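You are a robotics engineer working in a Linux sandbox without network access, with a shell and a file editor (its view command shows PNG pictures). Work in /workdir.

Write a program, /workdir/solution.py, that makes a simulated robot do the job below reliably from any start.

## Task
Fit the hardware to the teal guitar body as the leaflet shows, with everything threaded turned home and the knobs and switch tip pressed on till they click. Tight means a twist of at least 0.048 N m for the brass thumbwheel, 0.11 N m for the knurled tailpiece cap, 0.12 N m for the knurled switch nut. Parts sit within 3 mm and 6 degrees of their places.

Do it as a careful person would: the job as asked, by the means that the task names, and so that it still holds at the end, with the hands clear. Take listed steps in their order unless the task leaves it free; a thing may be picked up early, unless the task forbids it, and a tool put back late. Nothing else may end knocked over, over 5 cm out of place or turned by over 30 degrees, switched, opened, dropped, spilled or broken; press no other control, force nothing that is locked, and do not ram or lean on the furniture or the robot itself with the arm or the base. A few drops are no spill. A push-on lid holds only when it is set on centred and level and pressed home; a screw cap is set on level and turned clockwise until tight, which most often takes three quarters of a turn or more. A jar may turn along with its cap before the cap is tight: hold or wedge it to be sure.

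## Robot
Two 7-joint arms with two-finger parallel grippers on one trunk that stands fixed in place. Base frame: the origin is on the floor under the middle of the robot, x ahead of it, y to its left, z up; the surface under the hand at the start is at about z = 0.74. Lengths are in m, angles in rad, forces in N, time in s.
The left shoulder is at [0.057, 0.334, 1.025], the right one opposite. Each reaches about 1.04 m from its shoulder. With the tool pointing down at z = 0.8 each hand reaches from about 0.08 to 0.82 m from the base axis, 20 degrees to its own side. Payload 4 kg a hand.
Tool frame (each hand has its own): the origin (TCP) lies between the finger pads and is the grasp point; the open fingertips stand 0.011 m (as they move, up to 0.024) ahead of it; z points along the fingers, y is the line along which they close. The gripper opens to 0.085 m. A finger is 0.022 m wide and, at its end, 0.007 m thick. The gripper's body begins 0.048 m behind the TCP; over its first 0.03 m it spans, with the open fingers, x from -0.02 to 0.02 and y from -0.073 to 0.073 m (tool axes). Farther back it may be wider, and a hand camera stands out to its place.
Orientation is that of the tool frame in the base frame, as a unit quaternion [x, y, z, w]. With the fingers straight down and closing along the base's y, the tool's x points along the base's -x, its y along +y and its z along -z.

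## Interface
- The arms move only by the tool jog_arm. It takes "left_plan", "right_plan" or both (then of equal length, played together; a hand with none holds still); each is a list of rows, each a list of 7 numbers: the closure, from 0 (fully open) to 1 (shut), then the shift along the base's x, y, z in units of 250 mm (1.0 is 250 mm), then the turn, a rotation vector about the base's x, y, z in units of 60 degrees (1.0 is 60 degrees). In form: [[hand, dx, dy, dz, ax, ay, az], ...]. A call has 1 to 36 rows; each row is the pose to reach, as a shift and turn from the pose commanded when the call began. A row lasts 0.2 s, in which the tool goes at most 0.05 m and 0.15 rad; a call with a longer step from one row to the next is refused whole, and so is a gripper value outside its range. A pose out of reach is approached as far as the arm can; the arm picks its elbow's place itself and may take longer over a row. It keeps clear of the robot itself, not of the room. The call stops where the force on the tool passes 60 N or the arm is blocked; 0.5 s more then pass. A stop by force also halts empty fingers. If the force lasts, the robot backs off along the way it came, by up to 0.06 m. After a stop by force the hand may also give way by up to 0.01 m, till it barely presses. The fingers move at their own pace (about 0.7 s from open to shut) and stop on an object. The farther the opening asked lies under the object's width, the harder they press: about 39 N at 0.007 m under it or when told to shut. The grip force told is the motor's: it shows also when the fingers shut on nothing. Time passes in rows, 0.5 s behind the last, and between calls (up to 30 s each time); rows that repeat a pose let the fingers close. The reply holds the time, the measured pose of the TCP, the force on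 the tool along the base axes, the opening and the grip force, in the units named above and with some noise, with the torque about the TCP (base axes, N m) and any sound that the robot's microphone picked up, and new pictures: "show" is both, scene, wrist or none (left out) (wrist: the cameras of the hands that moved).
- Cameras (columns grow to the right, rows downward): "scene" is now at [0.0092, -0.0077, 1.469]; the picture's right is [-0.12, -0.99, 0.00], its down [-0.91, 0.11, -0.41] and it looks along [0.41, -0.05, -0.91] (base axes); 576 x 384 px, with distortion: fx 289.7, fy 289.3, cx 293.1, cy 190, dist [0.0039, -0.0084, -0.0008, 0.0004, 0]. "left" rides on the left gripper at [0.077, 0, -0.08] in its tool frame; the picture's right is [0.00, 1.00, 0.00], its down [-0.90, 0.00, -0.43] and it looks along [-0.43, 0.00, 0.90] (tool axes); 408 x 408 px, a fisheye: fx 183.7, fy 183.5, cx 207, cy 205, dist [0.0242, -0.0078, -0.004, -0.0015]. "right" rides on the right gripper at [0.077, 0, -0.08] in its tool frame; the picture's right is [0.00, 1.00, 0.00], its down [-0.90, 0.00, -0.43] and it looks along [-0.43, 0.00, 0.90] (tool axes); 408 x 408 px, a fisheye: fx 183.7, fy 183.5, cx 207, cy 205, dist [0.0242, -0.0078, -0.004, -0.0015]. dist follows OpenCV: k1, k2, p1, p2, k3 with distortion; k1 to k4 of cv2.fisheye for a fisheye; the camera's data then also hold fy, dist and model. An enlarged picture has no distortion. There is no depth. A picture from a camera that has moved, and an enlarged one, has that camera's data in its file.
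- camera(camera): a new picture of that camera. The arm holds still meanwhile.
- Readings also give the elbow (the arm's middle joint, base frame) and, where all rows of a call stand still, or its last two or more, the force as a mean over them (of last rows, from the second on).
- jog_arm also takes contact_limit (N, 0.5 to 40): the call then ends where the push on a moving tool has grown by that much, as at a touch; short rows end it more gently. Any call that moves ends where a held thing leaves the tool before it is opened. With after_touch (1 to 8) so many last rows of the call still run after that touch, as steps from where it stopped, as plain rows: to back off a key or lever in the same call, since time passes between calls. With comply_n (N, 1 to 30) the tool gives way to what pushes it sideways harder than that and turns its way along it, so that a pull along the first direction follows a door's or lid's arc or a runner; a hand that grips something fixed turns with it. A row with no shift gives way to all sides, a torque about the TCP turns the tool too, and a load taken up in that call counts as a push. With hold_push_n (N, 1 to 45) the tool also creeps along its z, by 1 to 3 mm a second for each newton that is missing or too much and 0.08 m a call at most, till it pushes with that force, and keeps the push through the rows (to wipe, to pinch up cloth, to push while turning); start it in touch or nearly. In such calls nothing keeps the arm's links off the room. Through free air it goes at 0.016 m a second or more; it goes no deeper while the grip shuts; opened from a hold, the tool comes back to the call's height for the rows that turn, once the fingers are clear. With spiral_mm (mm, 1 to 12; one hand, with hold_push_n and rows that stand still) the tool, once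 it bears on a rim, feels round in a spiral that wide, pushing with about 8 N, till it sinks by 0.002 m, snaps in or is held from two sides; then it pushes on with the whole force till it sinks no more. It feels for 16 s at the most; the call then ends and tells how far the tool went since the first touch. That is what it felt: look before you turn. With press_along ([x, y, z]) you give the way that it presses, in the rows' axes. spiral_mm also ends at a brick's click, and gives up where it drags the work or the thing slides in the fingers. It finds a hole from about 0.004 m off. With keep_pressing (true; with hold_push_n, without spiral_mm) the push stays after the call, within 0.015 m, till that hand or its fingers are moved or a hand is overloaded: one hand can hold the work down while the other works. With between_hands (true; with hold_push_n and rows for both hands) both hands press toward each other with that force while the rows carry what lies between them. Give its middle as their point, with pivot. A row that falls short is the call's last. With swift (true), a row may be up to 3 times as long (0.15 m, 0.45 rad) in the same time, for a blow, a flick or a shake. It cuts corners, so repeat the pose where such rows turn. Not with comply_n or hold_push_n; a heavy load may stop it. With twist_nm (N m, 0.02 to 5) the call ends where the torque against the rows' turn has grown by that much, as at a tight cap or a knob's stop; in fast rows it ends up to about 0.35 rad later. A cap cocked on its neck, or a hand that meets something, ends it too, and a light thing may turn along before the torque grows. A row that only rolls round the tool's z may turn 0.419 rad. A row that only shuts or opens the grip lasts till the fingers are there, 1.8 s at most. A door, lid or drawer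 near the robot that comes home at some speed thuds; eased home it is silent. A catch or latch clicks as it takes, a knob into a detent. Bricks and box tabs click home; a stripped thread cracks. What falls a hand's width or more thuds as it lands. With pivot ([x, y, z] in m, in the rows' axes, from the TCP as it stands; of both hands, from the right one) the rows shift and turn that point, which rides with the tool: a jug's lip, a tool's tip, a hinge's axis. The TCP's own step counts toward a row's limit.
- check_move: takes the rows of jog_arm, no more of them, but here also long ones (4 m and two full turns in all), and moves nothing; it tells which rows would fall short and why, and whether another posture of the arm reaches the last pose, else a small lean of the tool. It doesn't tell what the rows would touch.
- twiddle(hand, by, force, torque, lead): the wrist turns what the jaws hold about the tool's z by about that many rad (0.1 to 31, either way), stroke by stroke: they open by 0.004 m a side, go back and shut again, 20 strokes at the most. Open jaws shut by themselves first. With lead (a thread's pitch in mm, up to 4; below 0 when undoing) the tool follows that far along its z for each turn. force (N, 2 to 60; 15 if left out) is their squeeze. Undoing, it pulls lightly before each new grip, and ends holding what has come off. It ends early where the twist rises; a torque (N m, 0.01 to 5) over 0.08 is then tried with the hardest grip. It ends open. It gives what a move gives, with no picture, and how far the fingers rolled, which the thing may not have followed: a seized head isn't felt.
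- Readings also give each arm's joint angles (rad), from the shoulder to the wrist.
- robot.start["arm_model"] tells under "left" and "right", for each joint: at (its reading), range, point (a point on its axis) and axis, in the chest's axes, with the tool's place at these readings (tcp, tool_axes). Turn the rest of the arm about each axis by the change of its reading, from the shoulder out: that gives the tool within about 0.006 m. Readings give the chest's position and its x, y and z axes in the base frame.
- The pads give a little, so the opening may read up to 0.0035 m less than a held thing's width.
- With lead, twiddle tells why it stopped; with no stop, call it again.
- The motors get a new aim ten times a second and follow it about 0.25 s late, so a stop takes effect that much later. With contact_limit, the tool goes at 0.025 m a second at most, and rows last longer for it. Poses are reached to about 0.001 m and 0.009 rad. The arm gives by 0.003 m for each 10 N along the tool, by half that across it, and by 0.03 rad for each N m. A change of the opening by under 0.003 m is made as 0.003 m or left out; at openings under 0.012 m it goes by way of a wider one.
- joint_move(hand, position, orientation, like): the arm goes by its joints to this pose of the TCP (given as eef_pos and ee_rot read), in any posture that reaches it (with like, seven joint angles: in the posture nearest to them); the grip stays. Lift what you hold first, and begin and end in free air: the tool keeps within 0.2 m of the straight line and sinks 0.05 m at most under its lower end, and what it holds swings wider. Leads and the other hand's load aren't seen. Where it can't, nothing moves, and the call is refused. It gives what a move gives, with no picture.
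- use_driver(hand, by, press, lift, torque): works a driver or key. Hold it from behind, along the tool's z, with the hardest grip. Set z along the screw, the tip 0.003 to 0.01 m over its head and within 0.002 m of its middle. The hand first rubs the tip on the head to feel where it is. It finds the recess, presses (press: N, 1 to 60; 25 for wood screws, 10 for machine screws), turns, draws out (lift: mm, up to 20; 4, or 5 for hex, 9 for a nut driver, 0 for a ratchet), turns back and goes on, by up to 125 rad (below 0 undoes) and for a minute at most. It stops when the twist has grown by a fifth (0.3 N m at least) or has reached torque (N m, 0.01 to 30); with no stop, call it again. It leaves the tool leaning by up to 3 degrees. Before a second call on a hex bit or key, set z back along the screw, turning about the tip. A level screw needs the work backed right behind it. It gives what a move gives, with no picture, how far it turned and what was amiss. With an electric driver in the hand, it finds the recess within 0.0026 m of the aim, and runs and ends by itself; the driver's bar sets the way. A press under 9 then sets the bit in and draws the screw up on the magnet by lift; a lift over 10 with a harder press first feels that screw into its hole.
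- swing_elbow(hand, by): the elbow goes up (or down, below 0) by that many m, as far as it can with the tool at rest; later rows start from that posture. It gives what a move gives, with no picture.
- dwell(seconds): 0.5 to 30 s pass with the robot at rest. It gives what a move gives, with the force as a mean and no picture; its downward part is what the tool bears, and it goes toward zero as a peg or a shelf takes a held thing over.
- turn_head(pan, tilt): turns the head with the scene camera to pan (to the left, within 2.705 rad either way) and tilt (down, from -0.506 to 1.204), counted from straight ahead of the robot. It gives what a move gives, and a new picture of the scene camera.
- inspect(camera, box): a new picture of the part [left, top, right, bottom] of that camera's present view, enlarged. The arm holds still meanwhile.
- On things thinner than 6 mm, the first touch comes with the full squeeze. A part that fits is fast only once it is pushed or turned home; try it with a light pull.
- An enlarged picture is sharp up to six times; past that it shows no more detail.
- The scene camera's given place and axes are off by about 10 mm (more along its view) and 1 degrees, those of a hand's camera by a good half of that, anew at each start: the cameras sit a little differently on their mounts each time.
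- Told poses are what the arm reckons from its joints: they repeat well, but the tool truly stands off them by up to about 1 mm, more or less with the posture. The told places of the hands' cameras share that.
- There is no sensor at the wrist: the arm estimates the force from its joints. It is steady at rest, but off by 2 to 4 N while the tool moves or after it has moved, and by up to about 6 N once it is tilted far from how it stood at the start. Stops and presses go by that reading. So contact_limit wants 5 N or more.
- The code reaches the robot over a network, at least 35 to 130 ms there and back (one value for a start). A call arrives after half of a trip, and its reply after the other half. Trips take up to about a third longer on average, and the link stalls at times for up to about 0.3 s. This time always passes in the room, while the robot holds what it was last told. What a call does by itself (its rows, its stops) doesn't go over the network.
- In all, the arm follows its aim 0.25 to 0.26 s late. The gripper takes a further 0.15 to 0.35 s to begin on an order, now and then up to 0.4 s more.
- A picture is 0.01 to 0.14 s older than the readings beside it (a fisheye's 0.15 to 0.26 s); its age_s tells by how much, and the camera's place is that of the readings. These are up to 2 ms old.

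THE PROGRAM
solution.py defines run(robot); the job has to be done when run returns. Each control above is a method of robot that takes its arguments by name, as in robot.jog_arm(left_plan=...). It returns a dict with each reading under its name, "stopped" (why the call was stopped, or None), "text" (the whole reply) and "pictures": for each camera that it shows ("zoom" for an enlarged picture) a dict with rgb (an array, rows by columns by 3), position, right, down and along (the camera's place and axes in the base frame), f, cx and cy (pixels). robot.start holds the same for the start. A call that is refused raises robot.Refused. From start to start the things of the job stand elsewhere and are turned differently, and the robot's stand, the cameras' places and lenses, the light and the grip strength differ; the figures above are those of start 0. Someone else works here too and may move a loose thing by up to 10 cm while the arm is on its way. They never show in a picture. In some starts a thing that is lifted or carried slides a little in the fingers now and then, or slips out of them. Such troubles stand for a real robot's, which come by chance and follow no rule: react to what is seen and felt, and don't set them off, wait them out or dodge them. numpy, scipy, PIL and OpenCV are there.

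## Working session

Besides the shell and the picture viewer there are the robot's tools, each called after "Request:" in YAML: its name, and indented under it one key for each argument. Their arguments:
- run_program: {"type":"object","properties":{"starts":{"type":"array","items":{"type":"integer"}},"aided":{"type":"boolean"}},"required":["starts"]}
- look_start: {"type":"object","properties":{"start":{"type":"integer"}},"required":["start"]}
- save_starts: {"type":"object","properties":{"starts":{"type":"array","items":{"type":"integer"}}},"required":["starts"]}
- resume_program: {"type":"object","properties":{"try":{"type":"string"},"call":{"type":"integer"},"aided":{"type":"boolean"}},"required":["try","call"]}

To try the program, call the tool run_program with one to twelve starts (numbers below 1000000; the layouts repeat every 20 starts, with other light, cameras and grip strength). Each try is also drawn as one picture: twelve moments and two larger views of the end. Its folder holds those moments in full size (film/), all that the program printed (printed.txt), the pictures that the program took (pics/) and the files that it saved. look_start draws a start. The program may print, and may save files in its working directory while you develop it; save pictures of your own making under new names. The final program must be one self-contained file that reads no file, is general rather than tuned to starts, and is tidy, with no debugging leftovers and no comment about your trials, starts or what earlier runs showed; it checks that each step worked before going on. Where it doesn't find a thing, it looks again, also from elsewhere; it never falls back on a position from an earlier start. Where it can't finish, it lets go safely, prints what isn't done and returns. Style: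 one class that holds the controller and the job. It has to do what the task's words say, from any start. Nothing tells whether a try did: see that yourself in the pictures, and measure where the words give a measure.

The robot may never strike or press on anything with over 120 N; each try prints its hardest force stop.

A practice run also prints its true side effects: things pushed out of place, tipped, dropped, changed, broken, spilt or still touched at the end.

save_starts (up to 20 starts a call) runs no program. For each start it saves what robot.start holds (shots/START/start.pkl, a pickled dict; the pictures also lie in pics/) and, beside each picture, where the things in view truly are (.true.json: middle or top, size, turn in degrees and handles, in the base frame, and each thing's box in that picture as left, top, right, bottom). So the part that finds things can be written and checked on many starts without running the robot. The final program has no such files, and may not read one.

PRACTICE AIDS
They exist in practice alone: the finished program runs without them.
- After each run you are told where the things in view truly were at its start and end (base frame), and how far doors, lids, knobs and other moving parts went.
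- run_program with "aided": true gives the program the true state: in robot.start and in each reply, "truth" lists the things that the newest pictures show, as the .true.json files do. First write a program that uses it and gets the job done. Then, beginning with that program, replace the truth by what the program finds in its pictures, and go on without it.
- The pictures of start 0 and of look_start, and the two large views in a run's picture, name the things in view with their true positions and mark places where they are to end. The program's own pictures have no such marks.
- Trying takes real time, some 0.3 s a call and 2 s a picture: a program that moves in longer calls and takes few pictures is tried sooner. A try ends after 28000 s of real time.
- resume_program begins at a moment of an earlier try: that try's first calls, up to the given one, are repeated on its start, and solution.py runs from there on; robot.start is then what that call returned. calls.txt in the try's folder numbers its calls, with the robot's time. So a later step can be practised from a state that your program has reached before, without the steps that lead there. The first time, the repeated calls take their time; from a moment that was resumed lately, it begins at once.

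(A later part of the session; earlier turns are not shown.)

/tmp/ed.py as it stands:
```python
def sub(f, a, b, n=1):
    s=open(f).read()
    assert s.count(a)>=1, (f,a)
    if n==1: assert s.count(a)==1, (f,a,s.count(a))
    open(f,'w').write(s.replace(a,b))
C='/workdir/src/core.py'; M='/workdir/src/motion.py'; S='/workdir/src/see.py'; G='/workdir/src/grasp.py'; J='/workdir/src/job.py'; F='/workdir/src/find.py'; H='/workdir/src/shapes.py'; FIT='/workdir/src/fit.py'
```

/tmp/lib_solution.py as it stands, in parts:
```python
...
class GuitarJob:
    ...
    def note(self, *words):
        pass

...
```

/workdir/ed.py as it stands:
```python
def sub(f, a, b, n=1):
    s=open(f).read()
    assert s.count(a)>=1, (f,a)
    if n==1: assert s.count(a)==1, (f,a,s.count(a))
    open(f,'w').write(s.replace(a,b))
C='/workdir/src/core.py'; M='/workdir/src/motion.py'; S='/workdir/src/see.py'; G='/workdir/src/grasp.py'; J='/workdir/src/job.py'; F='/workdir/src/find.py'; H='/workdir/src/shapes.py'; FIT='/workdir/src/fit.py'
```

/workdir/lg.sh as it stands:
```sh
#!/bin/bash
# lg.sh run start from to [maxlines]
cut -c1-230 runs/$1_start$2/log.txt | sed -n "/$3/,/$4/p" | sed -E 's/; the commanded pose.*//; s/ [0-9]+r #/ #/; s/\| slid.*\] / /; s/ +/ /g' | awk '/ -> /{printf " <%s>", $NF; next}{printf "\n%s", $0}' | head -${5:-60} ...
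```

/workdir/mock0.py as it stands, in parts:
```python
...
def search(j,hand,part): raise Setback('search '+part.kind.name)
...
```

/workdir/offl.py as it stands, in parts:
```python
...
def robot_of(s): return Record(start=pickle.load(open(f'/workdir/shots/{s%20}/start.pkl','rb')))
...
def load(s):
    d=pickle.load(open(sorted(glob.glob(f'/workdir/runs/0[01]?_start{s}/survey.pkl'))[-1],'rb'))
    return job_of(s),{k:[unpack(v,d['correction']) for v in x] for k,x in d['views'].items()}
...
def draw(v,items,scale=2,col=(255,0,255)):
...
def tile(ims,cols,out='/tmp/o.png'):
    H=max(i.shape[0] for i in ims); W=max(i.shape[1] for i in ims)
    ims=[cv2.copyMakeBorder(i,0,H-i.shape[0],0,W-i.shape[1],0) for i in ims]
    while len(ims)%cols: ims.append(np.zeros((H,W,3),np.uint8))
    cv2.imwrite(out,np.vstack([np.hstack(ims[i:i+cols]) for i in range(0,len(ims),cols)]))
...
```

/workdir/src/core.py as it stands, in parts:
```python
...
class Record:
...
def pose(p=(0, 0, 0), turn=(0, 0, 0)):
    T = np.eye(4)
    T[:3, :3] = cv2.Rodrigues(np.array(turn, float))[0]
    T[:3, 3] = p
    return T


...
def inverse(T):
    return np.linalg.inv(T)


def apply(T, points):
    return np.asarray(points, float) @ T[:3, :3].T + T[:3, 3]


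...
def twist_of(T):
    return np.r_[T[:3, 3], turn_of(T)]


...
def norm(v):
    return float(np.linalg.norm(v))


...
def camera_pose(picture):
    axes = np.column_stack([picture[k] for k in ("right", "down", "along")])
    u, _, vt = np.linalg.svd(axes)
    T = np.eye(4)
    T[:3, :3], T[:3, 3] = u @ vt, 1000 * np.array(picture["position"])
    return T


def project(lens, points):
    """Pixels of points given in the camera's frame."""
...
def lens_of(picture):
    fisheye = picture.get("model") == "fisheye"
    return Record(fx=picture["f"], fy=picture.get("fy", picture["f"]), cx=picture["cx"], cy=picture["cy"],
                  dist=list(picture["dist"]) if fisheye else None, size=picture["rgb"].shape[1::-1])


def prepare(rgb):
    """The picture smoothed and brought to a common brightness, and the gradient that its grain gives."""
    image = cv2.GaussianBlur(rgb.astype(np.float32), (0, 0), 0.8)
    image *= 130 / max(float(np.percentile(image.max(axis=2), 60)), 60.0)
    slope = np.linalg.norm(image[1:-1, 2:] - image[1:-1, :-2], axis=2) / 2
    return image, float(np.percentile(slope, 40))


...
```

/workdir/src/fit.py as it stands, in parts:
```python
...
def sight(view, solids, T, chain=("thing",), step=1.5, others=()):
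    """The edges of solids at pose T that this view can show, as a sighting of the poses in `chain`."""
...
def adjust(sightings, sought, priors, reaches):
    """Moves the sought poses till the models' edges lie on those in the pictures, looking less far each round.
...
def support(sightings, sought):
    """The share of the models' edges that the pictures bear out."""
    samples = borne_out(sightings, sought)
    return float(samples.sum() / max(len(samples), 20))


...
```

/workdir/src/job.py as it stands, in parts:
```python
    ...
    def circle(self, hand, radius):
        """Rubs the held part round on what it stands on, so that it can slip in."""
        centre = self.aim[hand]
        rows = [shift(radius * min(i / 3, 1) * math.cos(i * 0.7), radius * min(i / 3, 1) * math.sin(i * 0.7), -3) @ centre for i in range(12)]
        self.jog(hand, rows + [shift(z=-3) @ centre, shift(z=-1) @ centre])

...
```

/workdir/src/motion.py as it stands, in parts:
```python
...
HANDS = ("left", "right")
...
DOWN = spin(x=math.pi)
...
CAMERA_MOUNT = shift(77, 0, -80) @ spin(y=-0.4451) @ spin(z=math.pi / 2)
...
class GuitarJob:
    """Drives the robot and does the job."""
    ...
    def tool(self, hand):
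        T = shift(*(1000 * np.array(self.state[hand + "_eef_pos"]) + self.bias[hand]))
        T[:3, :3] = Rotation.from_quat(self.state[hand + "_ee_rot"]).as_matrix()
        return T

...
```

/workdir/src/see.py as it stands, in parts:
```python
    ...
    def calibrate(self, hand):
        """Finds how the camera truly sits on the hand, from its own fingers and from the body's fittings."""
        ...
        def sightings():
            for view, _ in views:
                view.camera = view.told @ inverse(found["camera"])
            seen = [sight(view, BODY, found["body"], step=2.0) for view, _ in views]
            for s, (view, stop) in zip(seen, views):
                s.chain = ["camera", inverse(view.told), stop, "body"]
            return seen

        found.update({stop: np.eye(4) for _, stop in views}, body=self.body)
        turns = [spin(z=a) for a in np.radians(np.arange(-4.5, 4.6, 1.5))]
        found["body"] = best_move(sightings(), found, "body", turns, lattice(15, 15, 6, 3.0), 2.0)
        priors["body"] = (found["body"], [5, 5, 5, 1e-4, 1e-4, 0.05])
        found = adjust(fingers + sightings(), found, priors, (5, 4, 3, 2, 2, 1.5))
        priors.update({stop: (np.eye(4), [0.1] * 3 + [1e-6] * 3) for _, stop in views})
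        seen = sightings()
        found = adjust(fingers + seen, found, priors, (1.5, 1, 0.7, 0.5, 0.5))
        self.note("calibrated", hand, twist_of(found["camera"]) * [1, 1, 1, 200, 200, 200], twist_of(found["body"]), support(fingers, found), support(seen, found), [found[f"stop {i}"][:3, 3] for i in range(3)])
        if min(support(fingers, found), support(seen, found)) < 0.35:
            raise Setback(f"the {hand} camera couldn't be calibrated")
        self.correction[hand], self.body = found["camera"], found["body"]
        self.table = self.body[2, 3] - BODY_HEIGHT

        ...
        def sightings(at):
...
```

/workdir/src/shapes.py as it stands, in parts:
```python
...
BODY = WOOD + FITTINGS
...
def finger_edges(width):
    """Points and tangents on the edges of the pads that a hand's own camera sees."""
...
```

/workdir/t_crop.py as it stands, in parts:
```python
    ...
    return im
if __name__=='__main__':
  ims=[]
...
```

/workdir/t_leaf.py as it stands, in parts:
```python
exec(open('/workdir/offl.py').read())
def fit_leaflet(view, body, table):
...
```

```bash
cd /workdir && python3 - <<'EOF'
import pickle,glob
for n in sorted(int(p.split('/')[1]) for p in glob.glob('shots/*/start.pkl')):
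    s=pickle.load(open(f'shots/{n}/start.pkl','rb'))
    l,r=s['left_joint angles'],s['right_joint angles']
    if l[1]<0.2 or r[1]<0.2 or abs(l[0])>1.2 or abs(r[0])>1.2 or l[6]<0 or r[6]<0 or l[5]<0.5 or r[5]<0.5: print(n,l,r,s['left_eef_pos'],s['right_eef_pos'])
EOF
./lg.sh 028 47 "===== switch tip" zzz 64 | cut -c1-190
```

```text
1 [0.049, 0.586, 0.754, 1.276, -0.394, 1.422, -2.468] [0.578, 0.283, -0.192, 1.559, 0.054, 1.307, 2.367] [0.5442, 0.5148, 1.0151] [0.3722, -0.054, 1.0383]
3 [0.22, 0.504, 0.824, 1.456, -0.372, 1.344, -2.515] [0.747, 0.269, 0.014, 1.389, -0.003, 1.485, 2.409] [0.5157, 0.4656, 1.0084] [0.3736, -0.0437, 1.0934]
4 [0.529, 0.436, 0.955, 1.485, -0.36, 1.403, -2.698] [0.67, 0.323, -0.112, 1.553, 0.037, 1.267, 2.354] [0.5052, 0.3711, 1.0401] [0.3748, -0.0344, 1.0212]
6 [0.014, 0.175, -0.393, 1.573, 0.066, 1.41, 2.73] [0.094, 0.342, -0.567, 1.391, 0.182, 1.459, 2.485] [0.412, 0.2042, 1.0798] [0.4421, -0.1279, 1.079]
8 [2.337, -0.817, 1.405, 1.641, 0.806, 1.641, 2.211] [0.093, 0.326, -0.557, 1.339, 0.168, 1.525, 2.508] [0.4615, 0.2861, 1.035] [0.4398, -0.1323, 1.1016]
9 [-0.031, 0.576, 0.763, 1.251, -0.387, 1.459, -2.388] [0.176, 0.614, -0.557, 1.164, 0.314, 1.443, 2.454] [0.5251, 0.5538, 1.0283] [0.5353, -0.0918, 1.0232]
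10 [0.536, 0.394, 1.094, 1.611, -0.358, 1.356, -2.536] [0.648, 0.309, -0.131, 1.538, 0.04, 1.299, 2.358] [0.464, 0.4216, 1.0322] [0.3742, -0.0393, 1.0322]
11 [0.48, 0.431, 0.935, 1.644, -0.361, 1.251, -2.615] [0.199, 0.616, -0.499, 1.206, 0.284, 1.388, 2.471] [0.4846, 0.3977, 0.9946] [0.5356, -0.0918, 1.0049]
13 [2.047, -0.691, 1.316, 1.665, 0.668, 1.66, 2.403] [0.136, 0.586, -0.555, 1.21, 0.298, 1.421, 2.484] [0.4184, 0.3468, 1.0748] [0.5321, -0.1095, 1.0231]
15 [0.478, 0.382, 0.904, 1.449, -0.3, 1.454, -2.714] [0.761, 0.377, -0.035, 1.552, 0.012, 1.211, 2.34] [0.494, 0.3857, 1.0656] [0.3769, -0.0116, 0.9964]
16 [0.515, 0.417, 0.984, 1.569, -0.354, 1.344, -2.63] [0.665, 0.297, -0.101, 1.527, 0.031, 1.318, 2.374] [0.4872, 0.3948, 1.0253] [0.3739, -0.0423, 1.04]
35 [-0.047, 0.182, 0.375, 1.543, -0.066, 1.429, -2.716] [0.716, 0.34, -0.063, 1.557, 0.021, 1.244, 2.358] [0.4241, 0.4622, 1.084] [0.3753, -0.0273, 1.0115]
41 [0.251, 0.524, 0.723, 1.342, -0.342, 1.4, -2.681] [0.723, 0.264, -0.016, 1.386, 0.003, 1.492, 2.403] [0.5496, 0.4153, 1.0225] [0.3735, -0.0458, 1.0967]
43 [0.583, 0.447, 1.112, 1.342, -0.398, 1.587, -2.663] [0.161, 0.394, -0.545, 1.426, 0.206, 1.375, 2.431] [0.5035, 0.3736, 1.095] [0.4479, -0.1044, 1.0459]
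44 [0.623, 0.501, 1.168, 1.325, -0.459, 1.6, -2.662] [0.182, 0.613, -0.52, 1.206, 0.293, 1.396, 2.47] [0.5159, 0.356, 1.0882] [0.5353, -0.0958, 1.0089]
45 [2.407, -0.756, 1.417, 1.471, 0.759, 1.747, 2.262] [-0.145, 0.316, -0.773, 1.51, 0.223, 1.405, 2.501] [0.4709, 0.2711, 1.0858] [0.4298, -0.1648, 1.0664]
49 [0.264, 0.401, 0.852, 1.492, -0.304, 1.386, -2.538] [0.382, 0.424, -0.312, 1.365, 0.129, 1.372, 2.447] [0.4826, 0.4631, 1.0411] [0.454, -0.069, 1.0385]
51 [0.51, 0.382, 1.073, 1.386, -0.333, 1.566, -2.606] [0.188, 0.414, -0.536, 1.419, 0.211, 1.365, 2.412] [0.4798, 0.4129, 1.0998] [0.4498, -0.0949, 1.0388]
55 [0.51, 0.435, 0.937, 1.548, -0.356, 1.339, -2.674] [0.649, 0.297, -0.124, 1.513, 0.037, 1.337, 2.365] [0.4993, 0.3803, 1.0209] [0.3739, -0.0422, 1.0449]

[2055s #1052] ===== switch tip 19
[2068s #1059] target [ 2.65 2.01 -0.92] -0.00 fit 0.72 <147_target>
[2077s #1065] examined switch tip [ 396.49 -379.07 745.27] [ 0.66 1.76 -1.49] tilt 0.00 fit 0.93 colour 0.00 <148_examine>
[2082s #1068] hover [0.23 0.25 0.07] fit 0.82 yaw, tip 0.26 [-0. 0. 0.] cost 4.05 (20, 10) True depth 8.30 <149_hover>
[2085s #1070] gripped 9.90 29.20 short 0.15 [ 0.3 0.6 -0.14 0.09 0.17 -0.05]
[2091s #1074] in hand [ 0.1 0.07 -0.1 ] [-0.1 0.86 -0. ] 0.83 0.85 w 9.90 <150_held>
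[2091s #1074] target [-0.13 0.17 -0.81] -0.00 fit 0.77 <151_target>
[2093s #1075] over entry [-0.79 0.21 -6.51 0.03 0.37 0.22] yaw 0.77
[2095s #1076] lowered 0 foot 22.52 wanted 21.50 [-0.15 -0.56] [-1.9, 1.1, -0.1] 9.90
[2097s #1077] pushed 22.32 [-3.6, -0.7, 27.3] 0
[2105s #1083] touched top -3.24 -0.04
[2105s #1083] SETBACK the switch tip has come off 
[2118s #1095] found switch tip [ 446.36 -121.07 786.01] tilt 90.00 fit 0.80 effort 1 <152_search>
[2128s #1101] examined switch tip [ 443.72 -118.83 786.04] [-2.64 2.23 0.03] tilt 90.00 fit 0.83 colour 0.00 <153_examine>
[2134s #1104] hover [ 0.17 -2.52 0.15] fit 0.50 yaw, tip -0.21 [-0. -0. -0.] cost 24.31 (26.9, 16.9) False depth 7.83 <154_hover>
[2134s #1104] SETBACK the switch tip lies the other way round 
[2148s #1113] examined switch tip [ 443.77 -118.56 786.6 ] [-0.12 2.8 0.42] tilt 90.00 fit 0.77 colour 0.00 <155_examine>
[2154s #1116] hover [-0.23 -2.8 0.22] fit 0.54 yaw, tip -0.22 [-0. 0. -0.] cost 24.31 (26.9, 16.9) False depth 7.83 <156_hover>
[2157s #1118] gripped 17.90 29.00 short -0.37 [-0.07 0.55 0.35 0.02 -0.11 0.24]
[2158s #1119] setting down switch tip lean 0.00 tilt 90.00 fall 0.00 yaw, tip -1.31 [-0. -0. 0.] [ 562.1 -361.73 772.28] cost 0.64
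[2164s #1121] touched down 0.29 [-0.075, 0.78, -0.021, 1.66, 0.028, 0.7, -1.267] 17.90 [-2.7, 0.1, 2.5]
[2176s #1129] examined switch tip [ 560.64 -361.61 749.18] [-1.16 -0.06 -0.75] tilt 90.00 fit 0.83 colour 0.00 <157_examine>
[2183s #1132] hover [ 0.31 -0.22 -0. ] fit 0.21 yaw, tip -1.31 [-0. -0. 0.] cost 24.47 (26.9, 16.9) False depth 7.83 <158_hover>
[2183s #1132] SETBACK the switch tip has moved 
[2196s #1143] found switch tip [ 561.66 -364.13 749.06] tilt 90.00 fit 0.67 effort 2 <159_search>
[2211s #1149] examined switch tip [ 559.94 -366.83 749.27] [-1.73 -2.7 0.21] tilt 90.00 fit 0.85 colour 0.00 <160_examine>
[2215s #1152] hover [-0.02 -0.25 0.38] fit 0.88 yaw, tip -1.30 [ 0. 0. -0.] cost 24.46 (26.9, 16.9) False depth 7.83 <161_hover>
[2215s #1152] SETBACK the switch tip lies the other way round 
[2227s #1161] examined switch tip [ 560.02 -366.76 749.54] [ 0.1 0.32 -0.1 ] tilt 90.00 fit 0.86 colour 0.00 <162_examine>
[2232s #1164] hover [-0.23 -0.6 0.38] fit 0.91 yaw, tip -1.30 [-0. 0. 0.] cost 24.46 (26.9, 16.9) False depth 7.83 <163_hover>
[2234s #1166] gripped 17.90 28.60 short -0.20 [ 0.09 -0.43 0.12 0.03 -0.16 0.28]
[2235s #1167] setting down switch tip lean 0.00 tilt 90.00 fall 0.00 yaw, tip -1.31 [-0. -0. 0.] [ 562.13 -361.87 772.51] cost 0.64
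[2239s #1169] touched down -0.41 [-0.086, 0.785, -0.049, 1.653, 0.061, 0.703, -1.307] 17.90 [-0.4, 1.3, 1.8]
[2248s #1177] examined switch tip [ 561.74 -361.34 749.77] [-0.13 0.46 -0.16] tilt 90.00 fit 0.86 colour 0.00 <164_examine>
[2252s #1180] hover [-0.23 -0.63 0.47] fit 0.92 yaw, tip -1.31 [-0. 0. -0.] cost 24.47 (26.9, 16.9) False depth 7.83 <165_hover>
[2255s #1182] gripped 17.90 28.80 short 0.09 [-0.14 -0.03 -0.09 0.04 -0.16 0.17]
[2256s #1183] setting down switch tip lean 0.00 tilt 90.00 fall 0.00 yaw, tip -1.31 [-0. -0. 0.] [ 562.07 -361.65 772.72] cost 0.64
[2259s #1185] touched down -0.29 [-0.093, 0.787, -0.051, 1.649, 0.054, 0.707, -1.295] 17.90 [-0.5, 1.3, 0.7]
[2268s #1193] examined switch tip [ 562.04 -361.3 749.35] [-0.22 0.85 -0.58] tilt 90.00 fit 0.82 colour 0.00 <166_examine>
[2273s #1196] hover [-0.16 -0.5 0.47] fit 0.94 yaw, tip -1.31 [-0. -0. -0.] cost 24.47 (26.9, 16.9) False depth 7.83 <167_hover>
[2275s #1198] gripped 18.50 28.60 short 0.16 [ 0.76 -0.01 0.14 0.08 0.09 0.16]
[2276s #1199] setting down switch tip lean 0.00 tilt 90.00 fall 0.00 yaw, tip -1.31 [-0. -0. 0.] [ 562.33 -362.61 772.49] cost 0.64
[2279s #1201] touched down -0.51 [-0.091, 0.787, -0.049, 1.649, 0.058, 0.705, -1.292] 18.50 [-1.7, 0.4, 1.8]
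[2289s #1209] examined switch tip [ 561.93 -361.02 749.68] [-0.26 1.2 -0.25] tilt 90.00 fit 0.87 colour 0.00 <168_examine>
[2294s #1212] hover [-0.19 -0.87 0.32] fit 0.89 yaw, tip -1.27 [-0. -0. -0.] cost 24.45 (26.9, 16.9) False depth 7.83 <169_hover>
[2297s #1214] gripped 17.90 28.80 short -0.34 [-0.39 0.15 0.25 -0.18 0.13 0.01]
[2298s #1215] setting down switch tip lean 0.00 tilt 90.00 fall 0.00 yaw, tip -1.31 [-0. -0. 0.] [ 562.04 -361.52 772.38] cost 0.64
[2301s #1217] touched down -0.53 [-0.087, 0.785, -0.049, 1.655, 0.058, 0.702, -1.297] 17.90 [0.1, 0.6, 1.3]
[2312s #1225] examined switch tip [ 562.17 -362.64 749.68] [ 0.23 -1.09 -0.25] tilt 90.00 fit 0.80 colour 0.00 <170_examine>
[2316s #1228] hover [-0.08 -0.34 0.47] fit 0.92 yaw, tip -1.30 [-0. -0. -0.] cost 24.46 (26.9, 16.9) False depth 7.83 <171_hover>
[2319s #1230] gripped 17.90 28.60 short -0.19 [-0.39 -0.25 -0.19 0.24 0.11 -0.01]
[2320s #1231] setting down switch tip lean 0.00 tilt 90.00 fall 0.00 yaw, tip -1.31 [-0. -0. 0.] [ 562.04 -361.52 772.82] cost 0.64
[2323s #1233] touched down 0.02 [-0.087, 0.791, -0.044, 1.639, 0.044, 0.721, -1.283] 17.90 [-1.9, -0.9, 2.3]
[2334s #1241] examined switch tip [ 561.86 -360.59 748.91] [-0.68 0.7 -1.02] tilt 90.00 fit 0.85 colour 0.00 <172_examine>
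[2338s #1244] hover [-0.01 -0.25 0.6 ] fit 0.93 yaw, tip -1.30 [-0. 0. -0.] cost 24.47 (26.9, 16.9) False depth 7.83 <173_hover>
[2341s #1246] gripped 17.70 28.40 short 0.30 [-0.21 -0.21 -0.28 -0.06 -0.09 -0.04]
[2343s #1247] setting down switch tip lean 0.00 tilt 90.00 fall 0.00 yaw, tip -1.31 [-0. -0. 0.] [ 562.06 -361.61 772.91] cost 0.64
[2346s #1249] touched down -0.42 [-0.08, 0.784, -0.037, 1.653, 0.045, 0.705, -1.292] 17.70 [-0.5, 0.2, 0.7]
[2355s #1257] examined switch tip [ 561.49 -362.06 749.04] [ 0.04 -0.35 -0.89] tilt 90.00 fit 0.76 colour 0.00 <174_examine>
[2359s #1260] hover [-0.54 0.24 0.57] fit 0.92 yaw, tip -1.32 [-0. -0. 0.] cost 24.47 (26.9, 16.9) False depth 7.83 <175_hover>
[2362s #1262] gripped 17.90 28.70 short -0.45 [-0.18 -0.24 0.36 0.01 0. 0.07]
[2363s #1263] setting down switch tip lean 0.00 tilt 90.00 fall 0.00 yaw, tip -1.31 [-0. -0. 0.] [ 562.08 -361.67 772.26] cost 0.64
[2366s #1265] touched down -0.62 [-0.086, 0.787, -0.04, 1.648, 0.044, 0.709, -1.286] 17.90 [1.2, 0.3, 2.4]
```

```bash
cd /workdir && grep -h calibrated runs/028_start*/log.txt | sed -E 's/\[array.*//; s/^\[[^]]*\] //; s/ +/ /g' | awk '{print $2,$(NF-1),$NF}' | tr '\n' ';'; echo; grep calibrated runs/028_start47/log.txt | cut -c1-300; grep -E "found|SETBACK|examined|nudged|refound|target|dragged" runs/028_start47/log.txt | sed -n '14,48p' | sed -E 's/ [0-9]+r #/ #/; s/ +/ /g' | cut -c1-150;  grep -E "target|=====" runs/028_start47/log.txt | grep -v '\->' | sed -n '33,60p' | sed -E 's/^\[[^]]*\] //; s/ +/ /g' | tr '\n' ';'
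```

```text
left 0.93 0.84;right 0.86 0.78;left 0.92 0.82;right 0.90 0.83;left 0.93 0.80;right 0.90 0.64;left 0.93 0.81;right 0.87 0.83;left 0.90 0.80;right 0.89 0.80;left 0.90 0.80;right 0.91 0.85;left 0.93 0.83;right 0.87 0.82;left 0.92 0.83;right 0.93 0.82;left 0.93 0.83;right 0.92 0.83;left 0.91 0.81;right 0.90 0.82;left 0.92 0.82;right 0.92 0.82;
[27s 57r #24] calibrated left [-0.23 -1.85 -3.3  -0.02 -0.88 -0.2 ] [565.82 -15.31 782.65  -0.    -0.    -0.  ] 0.93 0.80 [array([-0.06,  0.09,  0.03]), array([-0.01, -0.03,  0.01]), array([ 0.07, -0.07, -0.04])]
[76s 171r #70] calibrated right [-3.75 -5.61  5.42  1.61 -1.68 -0.49] [568.76 -15.4  781.1   -0.     0.     0.  ] 0.90 0.64 [array([ 0.12, -0.03, -0.07]), array([0.05, 0.02, 0.09]), array([-0.17,  0.01, -0.02])]
[91s #94] found silver pickup [ 592.93 -309.55 758.85] tilt 0.00 fit 0.70 effort 0
[91s #94] found black pickup [ 605.22 -511.47 751.89] tilt 0.00 fit 0.74 effort 0
[91s #94] found pickup ring [ 680.48 -416.52 748.99] tilt 0.00 fit 0.68 effort 0
[91s #94] found switch washer [ 437.73 -291.79 753.79] tilt 0.00 fit 0.80 effort 0
[91s #94] found switch nut [ 437.9 -346.76 756.16] tilt 0.00 fit 0.80 effort 0
[91s #94] found foam pad [ 507.92 -463.75 751.63] tilt 12.36 fit 0.72 effort 0
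[91s #94] found switch tip [ 395.83 -380.83 746.76] tilt 0.00 fit 0.61 effort 0
[113s #100] target [ 0.56 0.16 -0.45] 0.05 fit 0.97
[113s #100] -> 002_target
[121s #106] examined foam pad [ 505.68 -305.92 750.4 ] [-2.12 3.83 -1.1 ] tilt 0.00 fit 0.93 colour 0.00
[135s #115] target [0.13 0.05 0.02] 0.07 fit 0.96
[135s #115] -> 006_target
[149s #128] target [-0.6 0.08 -0.44] -0.04 fit 0.93
[149s #128] -> 008_target
[157s #134] examined foam pad [ 506.91 -465.76 749.54] [-1.02 -2.02 -2.09] tilt 13.89 fit 0.75 colour 0.00
[172s #143] target [ 0.32 -0.02 0.09] -0.08 fit 0.90
[172s #143] -> 012_target
[186s #156] target [-0.05 0.07 0.06] 0.03 fit 0.94
[186s #156] -> 014_target
[195s #162] examined black pickup [ 603.99 -508.51 752.05] [-1.23 2.96 0.16] tilt 0.00 fit 0.68 colour 0.33
[195s #162] SETBACK the black pickup isn't where it was expected 
[216s #173] found black pickup [ 605.57 -511.27 750.96] tilt 0.00 fit 0.69 effort 1
[228s #179] target [ 0. -0.15 0.31] 0.01 fit 0.94
[228s #179] -> 017_target
[236s #185] examined black pickup [ 604.45 -510.36 751.86] [-1.12 0.91 0.9 ] tilt 0.00 fit 0.60 colour 0.00
[236s #185] SETBACK the black pickup isn't where it was expected 
[379s #286] SETBACK the black pickup wasn't found 
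[443s #315] found black pickup [ 622.9 -516.95 751.69] tilt 0.00 fit 0.46 effort 2
[481s #321] target [-0.03 0.08 -0.35] -0.01 fit 0.93
[481s #321] -> 026_target
[488s #327] examined black pickup [ 623.89 -517.11 750.83] [ 0.98 -0.16 -0.86] tilt 0.00 fit 0.44 colour 0.00
[488s #327] SETBACK the black pickup isn't where it was expected 
[548s #356] found black pickup [ 586.8 -506.04 750.48] tilt 0.00 fit 0.47 effort 1
[586s #362] target [ 0.13 0.03 -0.22] 0.01 fit 0.97
[586s #362] -> 030_target
===== saddle bridge 9;target [ 0.04 -0.15 0.62] -0.08 fit 0.79;target [-0.29 -0.26 0.14] 0.01 fit 0.59;===== tailpiece cap 10;target [-0.26 0.56 -0.46] 0.24 fit 0.89;target [-0.06 -0.03 0. ] 0.08 fit 0.88;===== tailpiece cap 11;target [-1.53 -0.55 0.25] 0.18 fit 0.84;target [-0.02 0.07 0.16] 0.13 fit 0.76;===== jack plate 12;target [0.02 0.1 0.1 ] 0.00 fit 0.97;target [-0.01 0.02 -0.11] -0.00 fit 0.97;===== switch washer 13;target [ 3.13 2.67 -1.25] 0.23 fit 0.82;target [ 0.16 -0.14 -0.2 ] 0.23 fit 0.80;===== switch nut 14;target [-0.02 0.06 0.04] -0.11 fit 0.82;target [-0. 0.01 -0.03] -0.02 fit 0.82;===== amber knob 15;target [0.46 1.67 1.27] -0.42 fit 0.95;target [-0.01 0.03 0.1 ] -0.01 fit 0.94;===== amber knob 16;target [-0.15 0.06 0.04] -0.08 fit 0.91;target [0.02 0.17 0.3 ] -0.03 fit 0.94;===== black knob 17;target [ 0.2 -0.11 -0.1 ] -0.00 fit 0.94;target [0.19 0.01 0.36] -0.00 fit 0.97;===== black knob 18;
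```

```bash
cd /workdir && ls runs/028_start47/pics | sed -n '1,6p;70,100p' | tr '\n' ' '; ls runs/028_start47/pics | wc -l; sed -n '50,71p' runs/028_start47/calls.txt | tr '\n' ';'; cat $(ls runs/028_start47/pics/*zoom*.json | head -1) | tr -d ' \n' | cut -c1-500
```

```text
000_left.json 000_left.png 000_right.json 000_right.png 000_scene.json 000_scene.png 058_zoom.png 063_zoom.json 063_zoom.png 064_zoom.json 064_zoom.png 065_zoom.json 065_zoom.png 066_zoom.json 066_zoom.png 070_zoom.json 070_zoom.png 071_zoom.json 071_zoom.png 072_zoom.json 072_zoom.png 073_zoom.json 073_zoom.png 077_zoom.json 077_zoom.png 078_zoom.json 078_zoom.png 079_zoom.json 079_zoom.png 080_zoom.json 080_zoom.png 084_zoom.json 084_zoom.png 085_zoom.json 085_zoom.png 086_zoom.json 086_zoom.png 966
50 47.4 s inspect;51 47.5 s inspect;52 63.3 s jog_arm;53 66.1 s jog_arm;54 67.7 s dwell;55 67.7 s inspect;56 67.8 s inspect;57 67.9 s inspect;58 68.0 s inspect;59 69.8 s jog_arm;60 71.5 s dwell;61 71.5 s inspect;62 71.7 s inspect;63 71.8 s inspect;64 71.8 s inspect;65 74.5 s jog_arm;66 76.0 s dwell;67 76.1 s inspect;68 76.2 s inspect;69 76.3 s inspect;70 76.4 s inspect;71 82.8 s jog_arm;{"position":[0.6262,-0.0713,1.0146],"right":[0.0003,-1.0,0.0039],"down":[-0.9039,0.0014,0.4276],"along":[-0.4276,-0.0036,-0.9039],"f":95.1,"cx":203.8,"cy":203.8,"age_s":0.197}
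```

```bash
cd /workdir && cat > calib.py <<'EOF'
exec(open('/workdir/offl.py').read())
import json,re
def calib_data(run,hand):
    line=[l for l in open(f'{run}/log.txt') if f'calibrated {hand}' in l][0]
    n=int(re.search(r'#(\d+)',line)[1]); calls=[l.split()[-1] for l in open(f'{run}/calls.txt')]
    k=calls[:n].count('inspect'); zooms=sorted(glob.glob(f'{run}/pics/*_zoom.json'),key=lambda p:int(p.split('/')[-1].split('_')[0]))[k-12:k]
    views=[]
    for i,z in enumerate(zooms):
        p=json.load(open(z)); p['rgb']=cv2.imread(z[:-4]+'png')[:,:,::-1].copy()
        image,grain=prepare(p['rgb']); told=camera_pose(p)
        views.append(Record(stop=i//4,told=told,tool=told@inverse(CAMERA_MOUNT),camera=told,width=(85.1,50.1,16.1)[i//4],lens=lens_of(p),rgb=p['rgb'],image=image,grain=grain))
    nums=[np.array(x.split(),float) for x in re.findall(r'\[([-0-9. ]+)\]',line)[:2]]
    return views,nums,line
def replay(run,hand,body=None):
    views,nums,line=calib_data(run,hand)
    j=GuitarJob(robot_of(0)); it=iter(views)
    def look(*a,**k):
        v=next(it); v.body=j.body; return v
    j.look=look; j.station=j.rest=lambda *a,**k:None
    w=[0]; j.open_to=lambda h,x:w.__setitem__(0,x+0.1); j.width=lambda h:w[0]
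    left=calib_data(run,'left')[1][1]
    j.body=pose(left[:3],left[3:]) if body is None else body
    try: j.calibrate(hand)
    except Setback as e: print(e)
    return j,views
if __name__=='__main__':
    run='/workdir/runs/028_start47'
    j,views=replay(run,'right')
    ims=[]
    for i in (0,4,8):
        v=views[i]; im=v.rgb[:,:,::-1].copy(); P,_=finger_edges(v.width)
        for u in project(v.lens,apply(j.correction['right']@inverse(CAMERA_MOUNT),P)): cv2.circle(im,(int(u[0]*8),int(u[1]*8)),5,(255,0,255),-1,cv2.LINE_AA,3)
        ims.append(im)
    tile(ims+[draw(views[i],[(BODY,j.body)],1) for i in (3,7,11)],3)
EOF
python3 calib.py | cut -c1-200
```

```text
[0s 4r #0] calibrated right [-3.99 -5.39  4.24  2.63 -0.97 -0.07] [567.12 -14.36 780.     0.     0.     0.  ] 0.88 0.70 [array([ 0.11, -0.17,  0.03]), array([-0.07, -0.05,  0.04]), array([-0.04,  0.22
```

View /tmp/o.png

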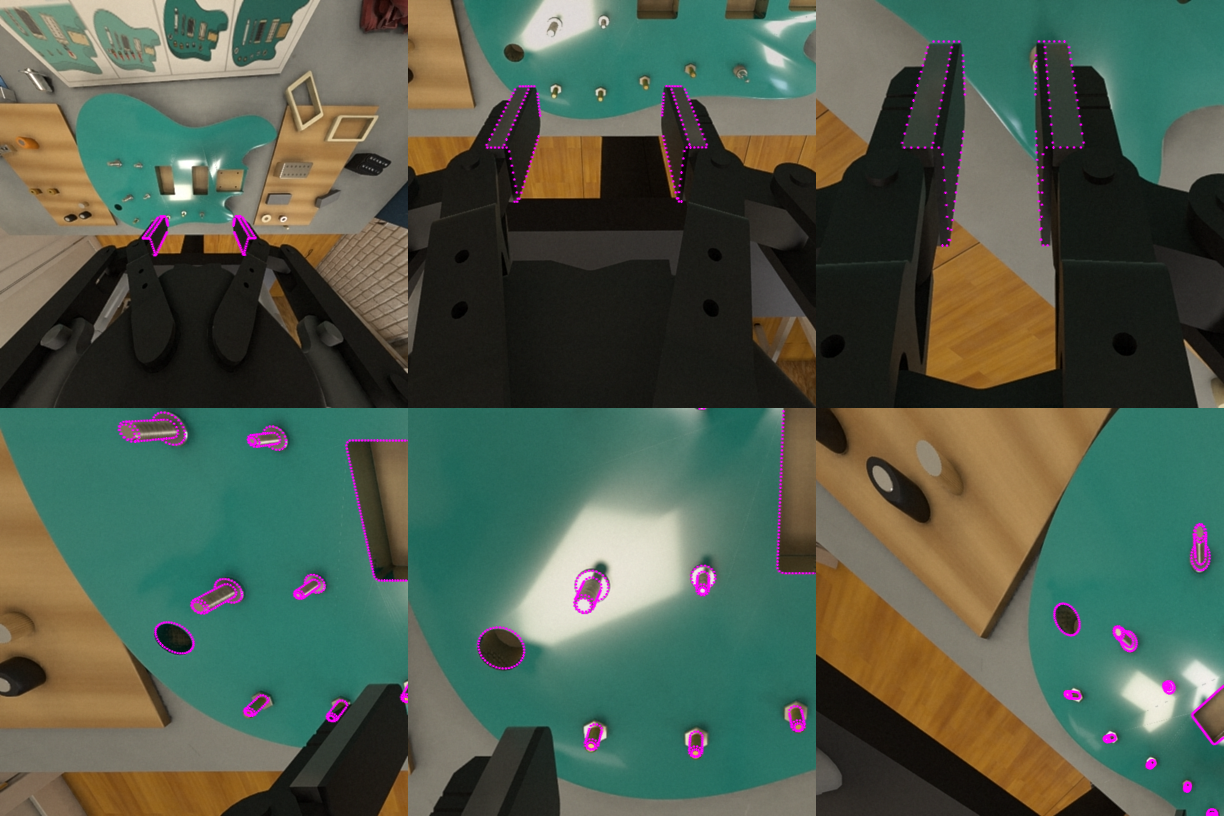

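```bash
cd /workdir && cat > /tmp/p6.py <<'EOF'
exec(open('/workdir/ed.py').read())
s=open(S).read()
a=s.index('        priors["body"] = (found["body"], [5, 5, 5'); b=s.index('        self.note("calibrated"')
s=s[:a]+'''        priors["body"] = (found["body"], [5, 5, 5, 1e-4, 1e-4, 0.05])
        for _ in range(8):
            before, found = found, adjust(fingers + sightings(), found, priors, (5, 4, 3, 2, 2, 1.5))
            self.note("round", twist_of(found["camera"]) * [1, 1, 1, 200, 200, 200], twist_of(found["body"]), support(fingers, found), support(sightings(), found))
            if norm(found["body"][:3, 3] - before["body"][:3, 3]) < 0.15:
                break
        priors.update({stop: (np.eye(4), [0.1] * 3 + [1e-6] * 3) for _, stop in views})
        seen = sightings()
        found = adjust(fingers + seen, found, priors, (1.5, 1, 0.7, 0.5, 0.5))
'''+s[b:]
open(S,'w').write(s)
EOF
python3 /tmp/p6.py; python3 calib.py | cut -c1-150
```

```text
[0s 4r #0] round [-3.94 -5.47  3.95  2.62 -0.97  0.17] [566.9  -14.31 779.67   0.     0.     0.  ] 0.86 0.68
[0s 4r #0] round [-4.07 -5.58  3.54  2.69 -0.66  0.19] [566.51 -13.95 779.37   0.     0.     0.  ] 0.78 0.72
[0s 5r #0] round [-4.08 -5.57  3.54  2.7  -0.66  0.19] [566.51 -13.95 779.37   0.     0.     0.  ] 0.78 0.72
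[0s 5r #0] calibrated right [-4.13 -5.38  4.08  2.75 -0.68 -0.04] [566.86 -14.02 779.81   0.     0.     0.  ] 0.86 0.73 [array([ 0.13, -0.2 ,  0.04]),
```

```bash
cd /workdir && cat > /tmp/t4.py <<'EOF'
exec(open('/workdir/calib.py').read().split("if __name__")[0])
run='/workdir/runs/028_start47'
views,nums,line=calib_data(run,'right'); left=calib_data(run,'left')[1][1]; body=pose(left[:3],left[3:])
fingers=[Record(view=v,points=finger_edges(v.width)[0],tangents=finger_edges(v.width)[1],chain=["camera",inverse(CAMERA_MOUNT)]) for v in views[::4]]
V=[(v,f'stop {i//4}') for i,v in enumerate(views) if i%4]
def sightings(found):
    out=[]
    for v,stop in V:
        v.camera=v.told@inverse(found['camera']); s=sight(v,BODY,found['body'],step=2.0); s.chain=['camera',inverse(v.told),stop,'body']; out.append(s)
    return out
def tell(w,f): s=sightings(f); print(w,twist_of(f['camera'])*[1,1,1,200,200,200],twist_of(f['body'])*[1,1,1,200,200,200],[round(support([x],f),2) for x in fingers],[round(support(s[i:i+3],f),2) for i in (0,3,6)],[f[f'stop {i}'][:3,3].round(1).tolist() for i in range(3)])
f={'camera':pose((-4.1,-5.4,4.1),np.array([2.75,-0.68,0])/200),'body':body,**{f'stop {i}':np.eye(4) for i in range(3)}}
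f0=dict(f)
pri={'camera':(np.eye(4),[8]*3+[0.012]*3)}
for _ in range(3): f=adjust(sightings(f),f,pri,(5,4,3,2,1.5,1))
tell('body only, fixed body',f)
pri['body']=(body,[5,5,5,1e-4,1e-4,0.05])
for _ in range(3): f=adjust(sightings(f),f,pri,(3,2,1.5,1,0.7))
tell('body only, free body',f)
for _ in range(3): f=adjust(fingers+sightings(f),f,pri,(3,2,1.5,1,0.7))
tell('joint',f)
pri.update({f'stop {i}':(np.eye(4),[1.0]*3+[1e-6]*3) for i in range(3)})
for _ in range(3): f=adjust(fingers+sightings(f),f,pri,(3,2,1.5,1,0.7))
tell('joint, loose stops',f)
for v in views[::4]: print(twist_of(v.tool@DOWN))
for v in calib_data('/workdir/runs/028_start48','right')[0][::4]: print(twist_of(v.tool@DOWN))
EOF
python3 /tmp/t4.py; sed -n '1,3p' runs/028_start47/log.txt | cut -c1-100; grep -n "elbow" runs/028_start47/log.txt | head -3
```

```text
body only, fixed body [ -3.35 -10.3    5.14   0.66  -1.82  -0.59] [565.82 -15.31 782.65   0.     0.     0.  ] [0.4, 0.16, 0.37] [0.77, 0.78, 0.78] [[0.0, 0.0, 0.0], [0.0, 0.0, 0.0], [0.0, 0.0, 0.0]]
body only, free body [-3.93 -9.14  3.22  0.29 -1.22 -0.85] [566.44 -15.05 780.1   -0.    -0.    -0.41] [0.46, 0.24, 0.49] [0.79, 0.8, 0.82] [[0.0, 0.0, 0.0], [0.0, 0.0, 0.0], [0.0, 0.0, 0.0]]
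joint [-4.12 -5.32  3.85  3.   -0.56  0.33] [566.46 -13.8  779.53   0.     0.     0.48] [0.83, 0.78, 0.88] [0.62, 0.73, 0.76] [[0.0, 0.0, 0.0], [0.0, 0.0, 0.0], [0.0, 0.0, 0.0]]
joint, loose stops [-3.95 -6.47  4.92  0.21 -1.23 -0.49] [569.25 -14.12 780.58  -0.    -0.    -0.04] [0.86, 0.94, 0.94] [0.79, 0.81, 0.83] [[0.3, -1.0, 0.0], [0.6, -0.8, -0.1], [-0.8, 1.8, -0.0]]
[547.79 -75.31 931.01  -0.     0.     0.  ]
[560.96  64.71 992.84  -0.     0.     0.  ]
[497.04 -22.75 902.88   0.     0.     0.9 ]
[551.38 -74.15 933.51  -0.     0.     0.01]
[565.02  59.28 992.78   0.     0.     0.  ]
[508.49 -22.8  903.24   0.01   0.     0.9 ]
[27s 57r #24] calibrated left [-0.23 -1.85 -3.3  -0.02 -0.88 -0.2 ] [565.82 -15.31 782.65  -0.    -0
[47s 142r #51] found black knob [439.91 356.31 754.49] tilt 0.00 fit 0.91 effort 0
[47s 142r #51] found black knob [451.15 303.25 755.06] tilt 0.00 fit 0.90 effort 0
104:[752s 1633r #428] elbow lifted 73.52 [-0.833, 0.789, -0.618, 1.454, 0.489, 1.056, 1.391] [-0.28  0.36 -0.29]
200:[1051s 1949r #587] elbow lifted 45.75 [0.592, 0.539, 0.817, 1.963, -0.511, 0.86, 0.764] [0.2  0.01 0.27]
224:[1166s 2061r #621] elbow lifted 49.50 [0.977, 0.696, 0.759, 1.492, -0.503, 1.155, -0.12] [ 0.19  0.15 -0.07]
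```

```bash
cd /workdir && cat > /tmp/t5.py <<'EOF'
exec(open('/workdir/calib.py').read().split("if __name__")[0])
for run in sorted(glob.glob('/workdir/runs/02[58]_start*'))[int(sys.argv[1])::2]:
  if run.endswith('45'): continue
  for hand in HANDS:
    views,nums,line=calib_data(run,hand); b=nums[1]; body=pose(b[:3],b[3:]); left=calib_data(run,'left')[1][1]
    fingers=[Record(view=v,points=finger_edges(v.width)[0],tangents=finger_edges(v.width)[1],chain=["camera",inverse(CAMERA_MOUNT)]) for v in views[::4]]
    V=[(v,f'stop {i//4}') for i,v in enumerate(views) if i%4]
    def sightings(found):
        out=[]
        for v,stop in V:
            v.camera=v.told@inverse(found['camera']); s=sight(v,BODY,found['body'],step=2.0); s.chain=['camera',inverse(v.told),stop,'body']; out.append(s)
        return out
    f={'camera':pose(nums[0][:3],nums[0][3:]/200),'body':body,**{f'stop {i}':np.eye(4) for i in range(3)}}; f0=dict(f)
    pri={'camera':(np.eye(4),[8]*3+[0.012]*3),'body':(body,[5,5,5,1e-4,1e-4,0.05])}
    pri.update({f'stop {i}':(np.eye(4),[1.0]*3+[1e-6]*3) for i in range(3)})
    for _ in range(2): f=adjust(fingers+sightings(f),f,pri,(3,2,1.5,1,0.7))
    st=[f[f'stop {i}'][:3,3] for i in range(3)]
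    print(run[-2:],hand[0],'cam',nums[0][:3].round(0),'d',(twist_of(f['camera']@inverse(f0['camera']))*[1,1,1,200,200,200]).round(1),'s2-s0',(st[2]-st[0]).round(1),round(support(fingers,f),2),round(support(sightings(f),f),2),(b-left)[:3].round(1) if hand=='right' else '',flush=True)
EOF
(python3 /tmp/t5.py 0 > /tmp/a0.txt & python3 /tmp/t5.py 1 > /tmp/a1.txt; wait); cat /tmp/a0.txt /tmp/a1.txt | sort | sed -E 's/ +/ /g; s/\[ /[/g'
```

```text
32 l cam [-4. 2. 3.] d [0. -0.3 -0.6 -0.1 -0. 0.1] s2-s0 [0.1 0.1 0. ] 0.94 0.82 
32 r cam [6. 1. -4.] d [-0. -0.4 -0.5 -0.4 0. 0. ] s2-s0 [0. 0. -0.] 0.87 0.77 [-0.6 0.9 -0.6]
33 l cam [4. -1. -4.] d [0.1 -0.3 -0.7 -0.1 -0.2 0.3] s2-s0 [0.3 0.3 0.1] 0.93 0.84 
33 r cam [2. -4. -3.] d [-0.1 -0.1 0. -0.3 0.2 -0.4] s2-s0 [-0.2 -0.1 -0.1] 0.92 0.81 [-1.6 -1.2 -1.8]
34 l cam [-4. -3. 3.] d [0.1 -0.3 -0.6 -0.2 -0.1 0.2] s2-s0 [0. 0.2 -0.1] 0.9 0.8 
34 r cam [5. -0. -6.] d [0.1 -0.1 -0.3 -0.1 -0.2 0.3] s2-s0 [0.3 -0. 0.1] 0.89 0.8 [0.6 -1.1 -0.3]
35 l cam [1. -4. 0.] d [-0. -0.4 -0.7 -0.3 0. -0.1] s2-s0 [-0.2 0.1 0.2] 0.86 0.76 
35 r cam [-6. 1. -2.] d [0.1 -0.3 -0.6 -0.3 -0. 0. ] s2-s0 [-0.2 -0.3 0.1] 0.93 0.84 [-0.8 -1.8 0.6]
36 l cam [-0. 1. -0.] d [0.1 -0.4 -0.8 -0.3 -0.1 0.1] s2-s0 [0. 0.4 0.3] 0.92 0.81 
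36 r cam [-0. -1. -16.] d [-0. -0.3 -0.5 -0.3 -0.1 -0.3] s2-s0 [0. 0.2 0.1] 0.91 0.82 [-1.3 0.1 0.9]
37 l cam [6. 2. -0.] d [0.1 -0.3 -0.7 -0.1 -0.1 0.2] s2-s0 [0.4 0.2 0.4] 0.92 0.82 
37 r cam [5. -4. -15.] d [0. -0.4 -0.5 -0.4 -0.1 0.1] s2-s0 [-0. 0.2 0.1] 0.93 0.83 [0.1 0.5 0.1]
38 l cam [1. 7. 3.] d [0.1 -0.4 -0.8 -0.2 -0.1 0.3] s2-s0 [0.5 0.1 -0.1] 0.89 0.78 
38 r cam [-7. -1. -11.] d [0.2 -0.3 -0.5 -0.3 -0.3 0.1] s2-s0 [-0.2 0.2 0.1] 0.94 0.85 [0.4 0.7 -0. ]
39 l cam [2. -1. 2.] d [-0.1 -0.2 -0.6 0. 0. -0.2] s2-s0 [-0. 0.4 0.3] 0.9 0.8 
39 r cam [-4. 5. 6.] d [0.1 -0.2 -0.5 -0.1 -0.1 0.2] s2-s0 [0. -0.3 -0.2] 0.87 0.79 [0.1 -1.3 0.5]
40 l cam [1. -1. -12.] d [0.1 -0.2 -0.6 0. -0.1 0.1] s2-s0 [0.3 0.3 0. ] 0.89 0.8 
40 r cam [3. -4. -2.] d [0.1 -0.3 -0.5 -0.3 -0.1 0.1] s2-s0 [-0. 0.2 -0.3] 0.9 0.79 [-0.7 1.6 -0.3]
41 l cam [-1. 2. -1.] d [-0.2 -0.4 -0.9 -0.1 0.3 -0.4] s2-s0 [0. 0.2 0.4] 0.91 0.8 
41 r cam [-1. -4. -0.] d [-0.1 -0.4 -0.6 -0.5 0.2 -0.4] s2-s0 [-0.4 0.2 0.1] 0.9 0.8 [-2.1 0.8 -0.3]
42 l cam [-1. -1. 3.] d [0. -0.2 -0.4 -0.1 -0. 0. ] s2-s0 [0.2 0.1 0.1] 0.91 0.8 
42 r cam [-3. -2. -1.] d [0.1 -0.3 -0.4 -0.3 -0.1 0.3] s2-s0 [-0.2 -0.2 0.1] 0.88 0.8 [0.6 -0.4 0.1]
43 l cam [0. 0. -17.] d [-0.1 -0.4 -0.8 -0.1 -0. -0.3] s2-s0 [-0.2 0.2 0.3] 0.9 0.81 
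43 r cam [3. -5. 2.] d [0.1 -0.4 -0.8 -0.4 -0.1 0.3] s2-s0 [0.1 0.1 -0.1] 0.91 0.82 [0.1 1. 0.7]
44 l cam [2. 6. -18.] d [0.1 -0.3 -0.3 -0.2 -0.1 0.3] s2-s0 [0.5 -0.3 0.1] 0.94 0.84 
44 r cam [1. -6. 1.] d [-0. -0.3 0.1 -0.7 -0. -0.2] s2-s0 [-0.5 0.9 0.4] 0.89 0.8 [0.6 -1. -0.9]
46 l cam [-3. -3. 4.] d [0. -0.2 -0.7 -0.1 0. 0.1] s2-s0 [0.3 0.1 -0. ] 0.91 0.82 
46 r cam [-2. 1. 10.] d [-0. -0.3 -0.5 -0.2 -0.1 -0.4] s2-s0 [-0.1 0.2 0. ] 0.9 0.83 [-0.4 0.8 -0.2]
47 l cam [-0. -2. -3.] d [0.1 -0.2 -0.7 -0. -0.1 0.6] s2-s0 [0.9 0.2 -0.3] 0.93 0.81 
47 r cam [-4. -6. 5.] d [-0.2 -0.9 -0.5 -1.5 0.5 0. ] s2-s0 [-1.1 2.5 -0.5] 0.91 0.8 [2.9 -0.1 -1.5]
48 l cam [3. -3. -3.] d [0. -0.3 -0.7 -0.2 0. 0.2] s2-s0 [0.3 0.2 -0.1] 0.93 0.81 
48 r cam [11. -4. 3.] d [0.1 -0.4 -0.5 -0.4 -0.2 0.2] s2-s0 [0.2 0.5 0.2] 0.89 0.83 [-0.5 0.3 -0.4]
49 l cam [-2. -0. 5.] d [-0. -0.3 -0.8 -0.2 0.1 0.2] s2-s0 [0.5 -0.1 -0.1] 0.91 0.81 
49 r cam [2. 1. 9.] d [0.2 -0.6 -0.7 -0.7 -0.3 0.2] s2-s0 [0.1 0.2 0.3] 0.9 0.81 [-0.3 0.7 0.1]
50 l cam [0. 4. 3.] d [-0.1 -0.4 -0.9 -0.2 0.1 -0.1] s2-s0 [-0. 0.4 0. ] 0.9 0.8 
50 r cam [-4. 4. -4.] d [0.1 -0.4 -0.6 -0.3 -0.1 0.3] s2-s0 [-0.1 -0.1 -0.1] 0.93 0.85 [-1.4 -1. -0.6]
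51 l cam [3. -3. -16.] d [0. -0.3 -0.5 -0.2 0. 0.3] s2-s0 [0.5 0.1 0.1] 0.93 0.83 
51 r cam [-3. 5. 6.] d [0.2 0.1 0.2 0.1 -0.2 0.3] s2-s0 [0.3 0.3 -0.1] 0.92 0.82 [0.9 1.2 -0.2]
52 l cam [1. -2. 5.] d [0.3 -0.2 -0.8 0.1 -0.4 0.6] s2-s0 [0.8 0.6 0. ] 0.93 0.83 
52 r cam [-1. -1. 1.] d [0.3 -0.3 -0.6 -0.3 -0.3 0.6] s2-s0 [0.2 0.4 0.3] 0.94 0.83 [-1.1 -0.6 -0.7]
53 l cam [-2. 5. -16.] d [0.1 -0.2 -0.4 0. -0.1 0.2] s2-s0 [0.2 0.4 -0.1] 0.92 0.83 
53 r cam [-5. 2. 9.] d [0.3 -0.2 -0.4 -0.2 -0.3 0.5] s2-s0 [0.3 0.1 -0.2] 0.93 0.83 [-0.9 0.3 -0.5]
54 l cam [7. -1. -0.] d [0.1 -0.3 -0.4 -0.3 -0.1 0.7] s2-s0 [0.9 0. 0.2] 0.91 0.81 
54 r cam [2. -2. -5.] d [0.1 -0.1 -0.4 -0. -0.2 0.2] s2-s0 [0.3 -0.1 -0.2] 0.9 0.82 [1.6 1.1 1.3]
55 l cam [-3. -1. -2.] d [0.1 -0.2 -0.7 -0. 0. 0.3] s2-s0 [0.8 0.1 0. ] 0.92 0.82 
55 r cam [-0. -1. 4.] d [0.1 -0.3 -0.6 -0.3 -0.2 0.2] s2-s0 [0. 0. 0.] 0.92 0.82 [-0.8 0.7 -0.4]
```

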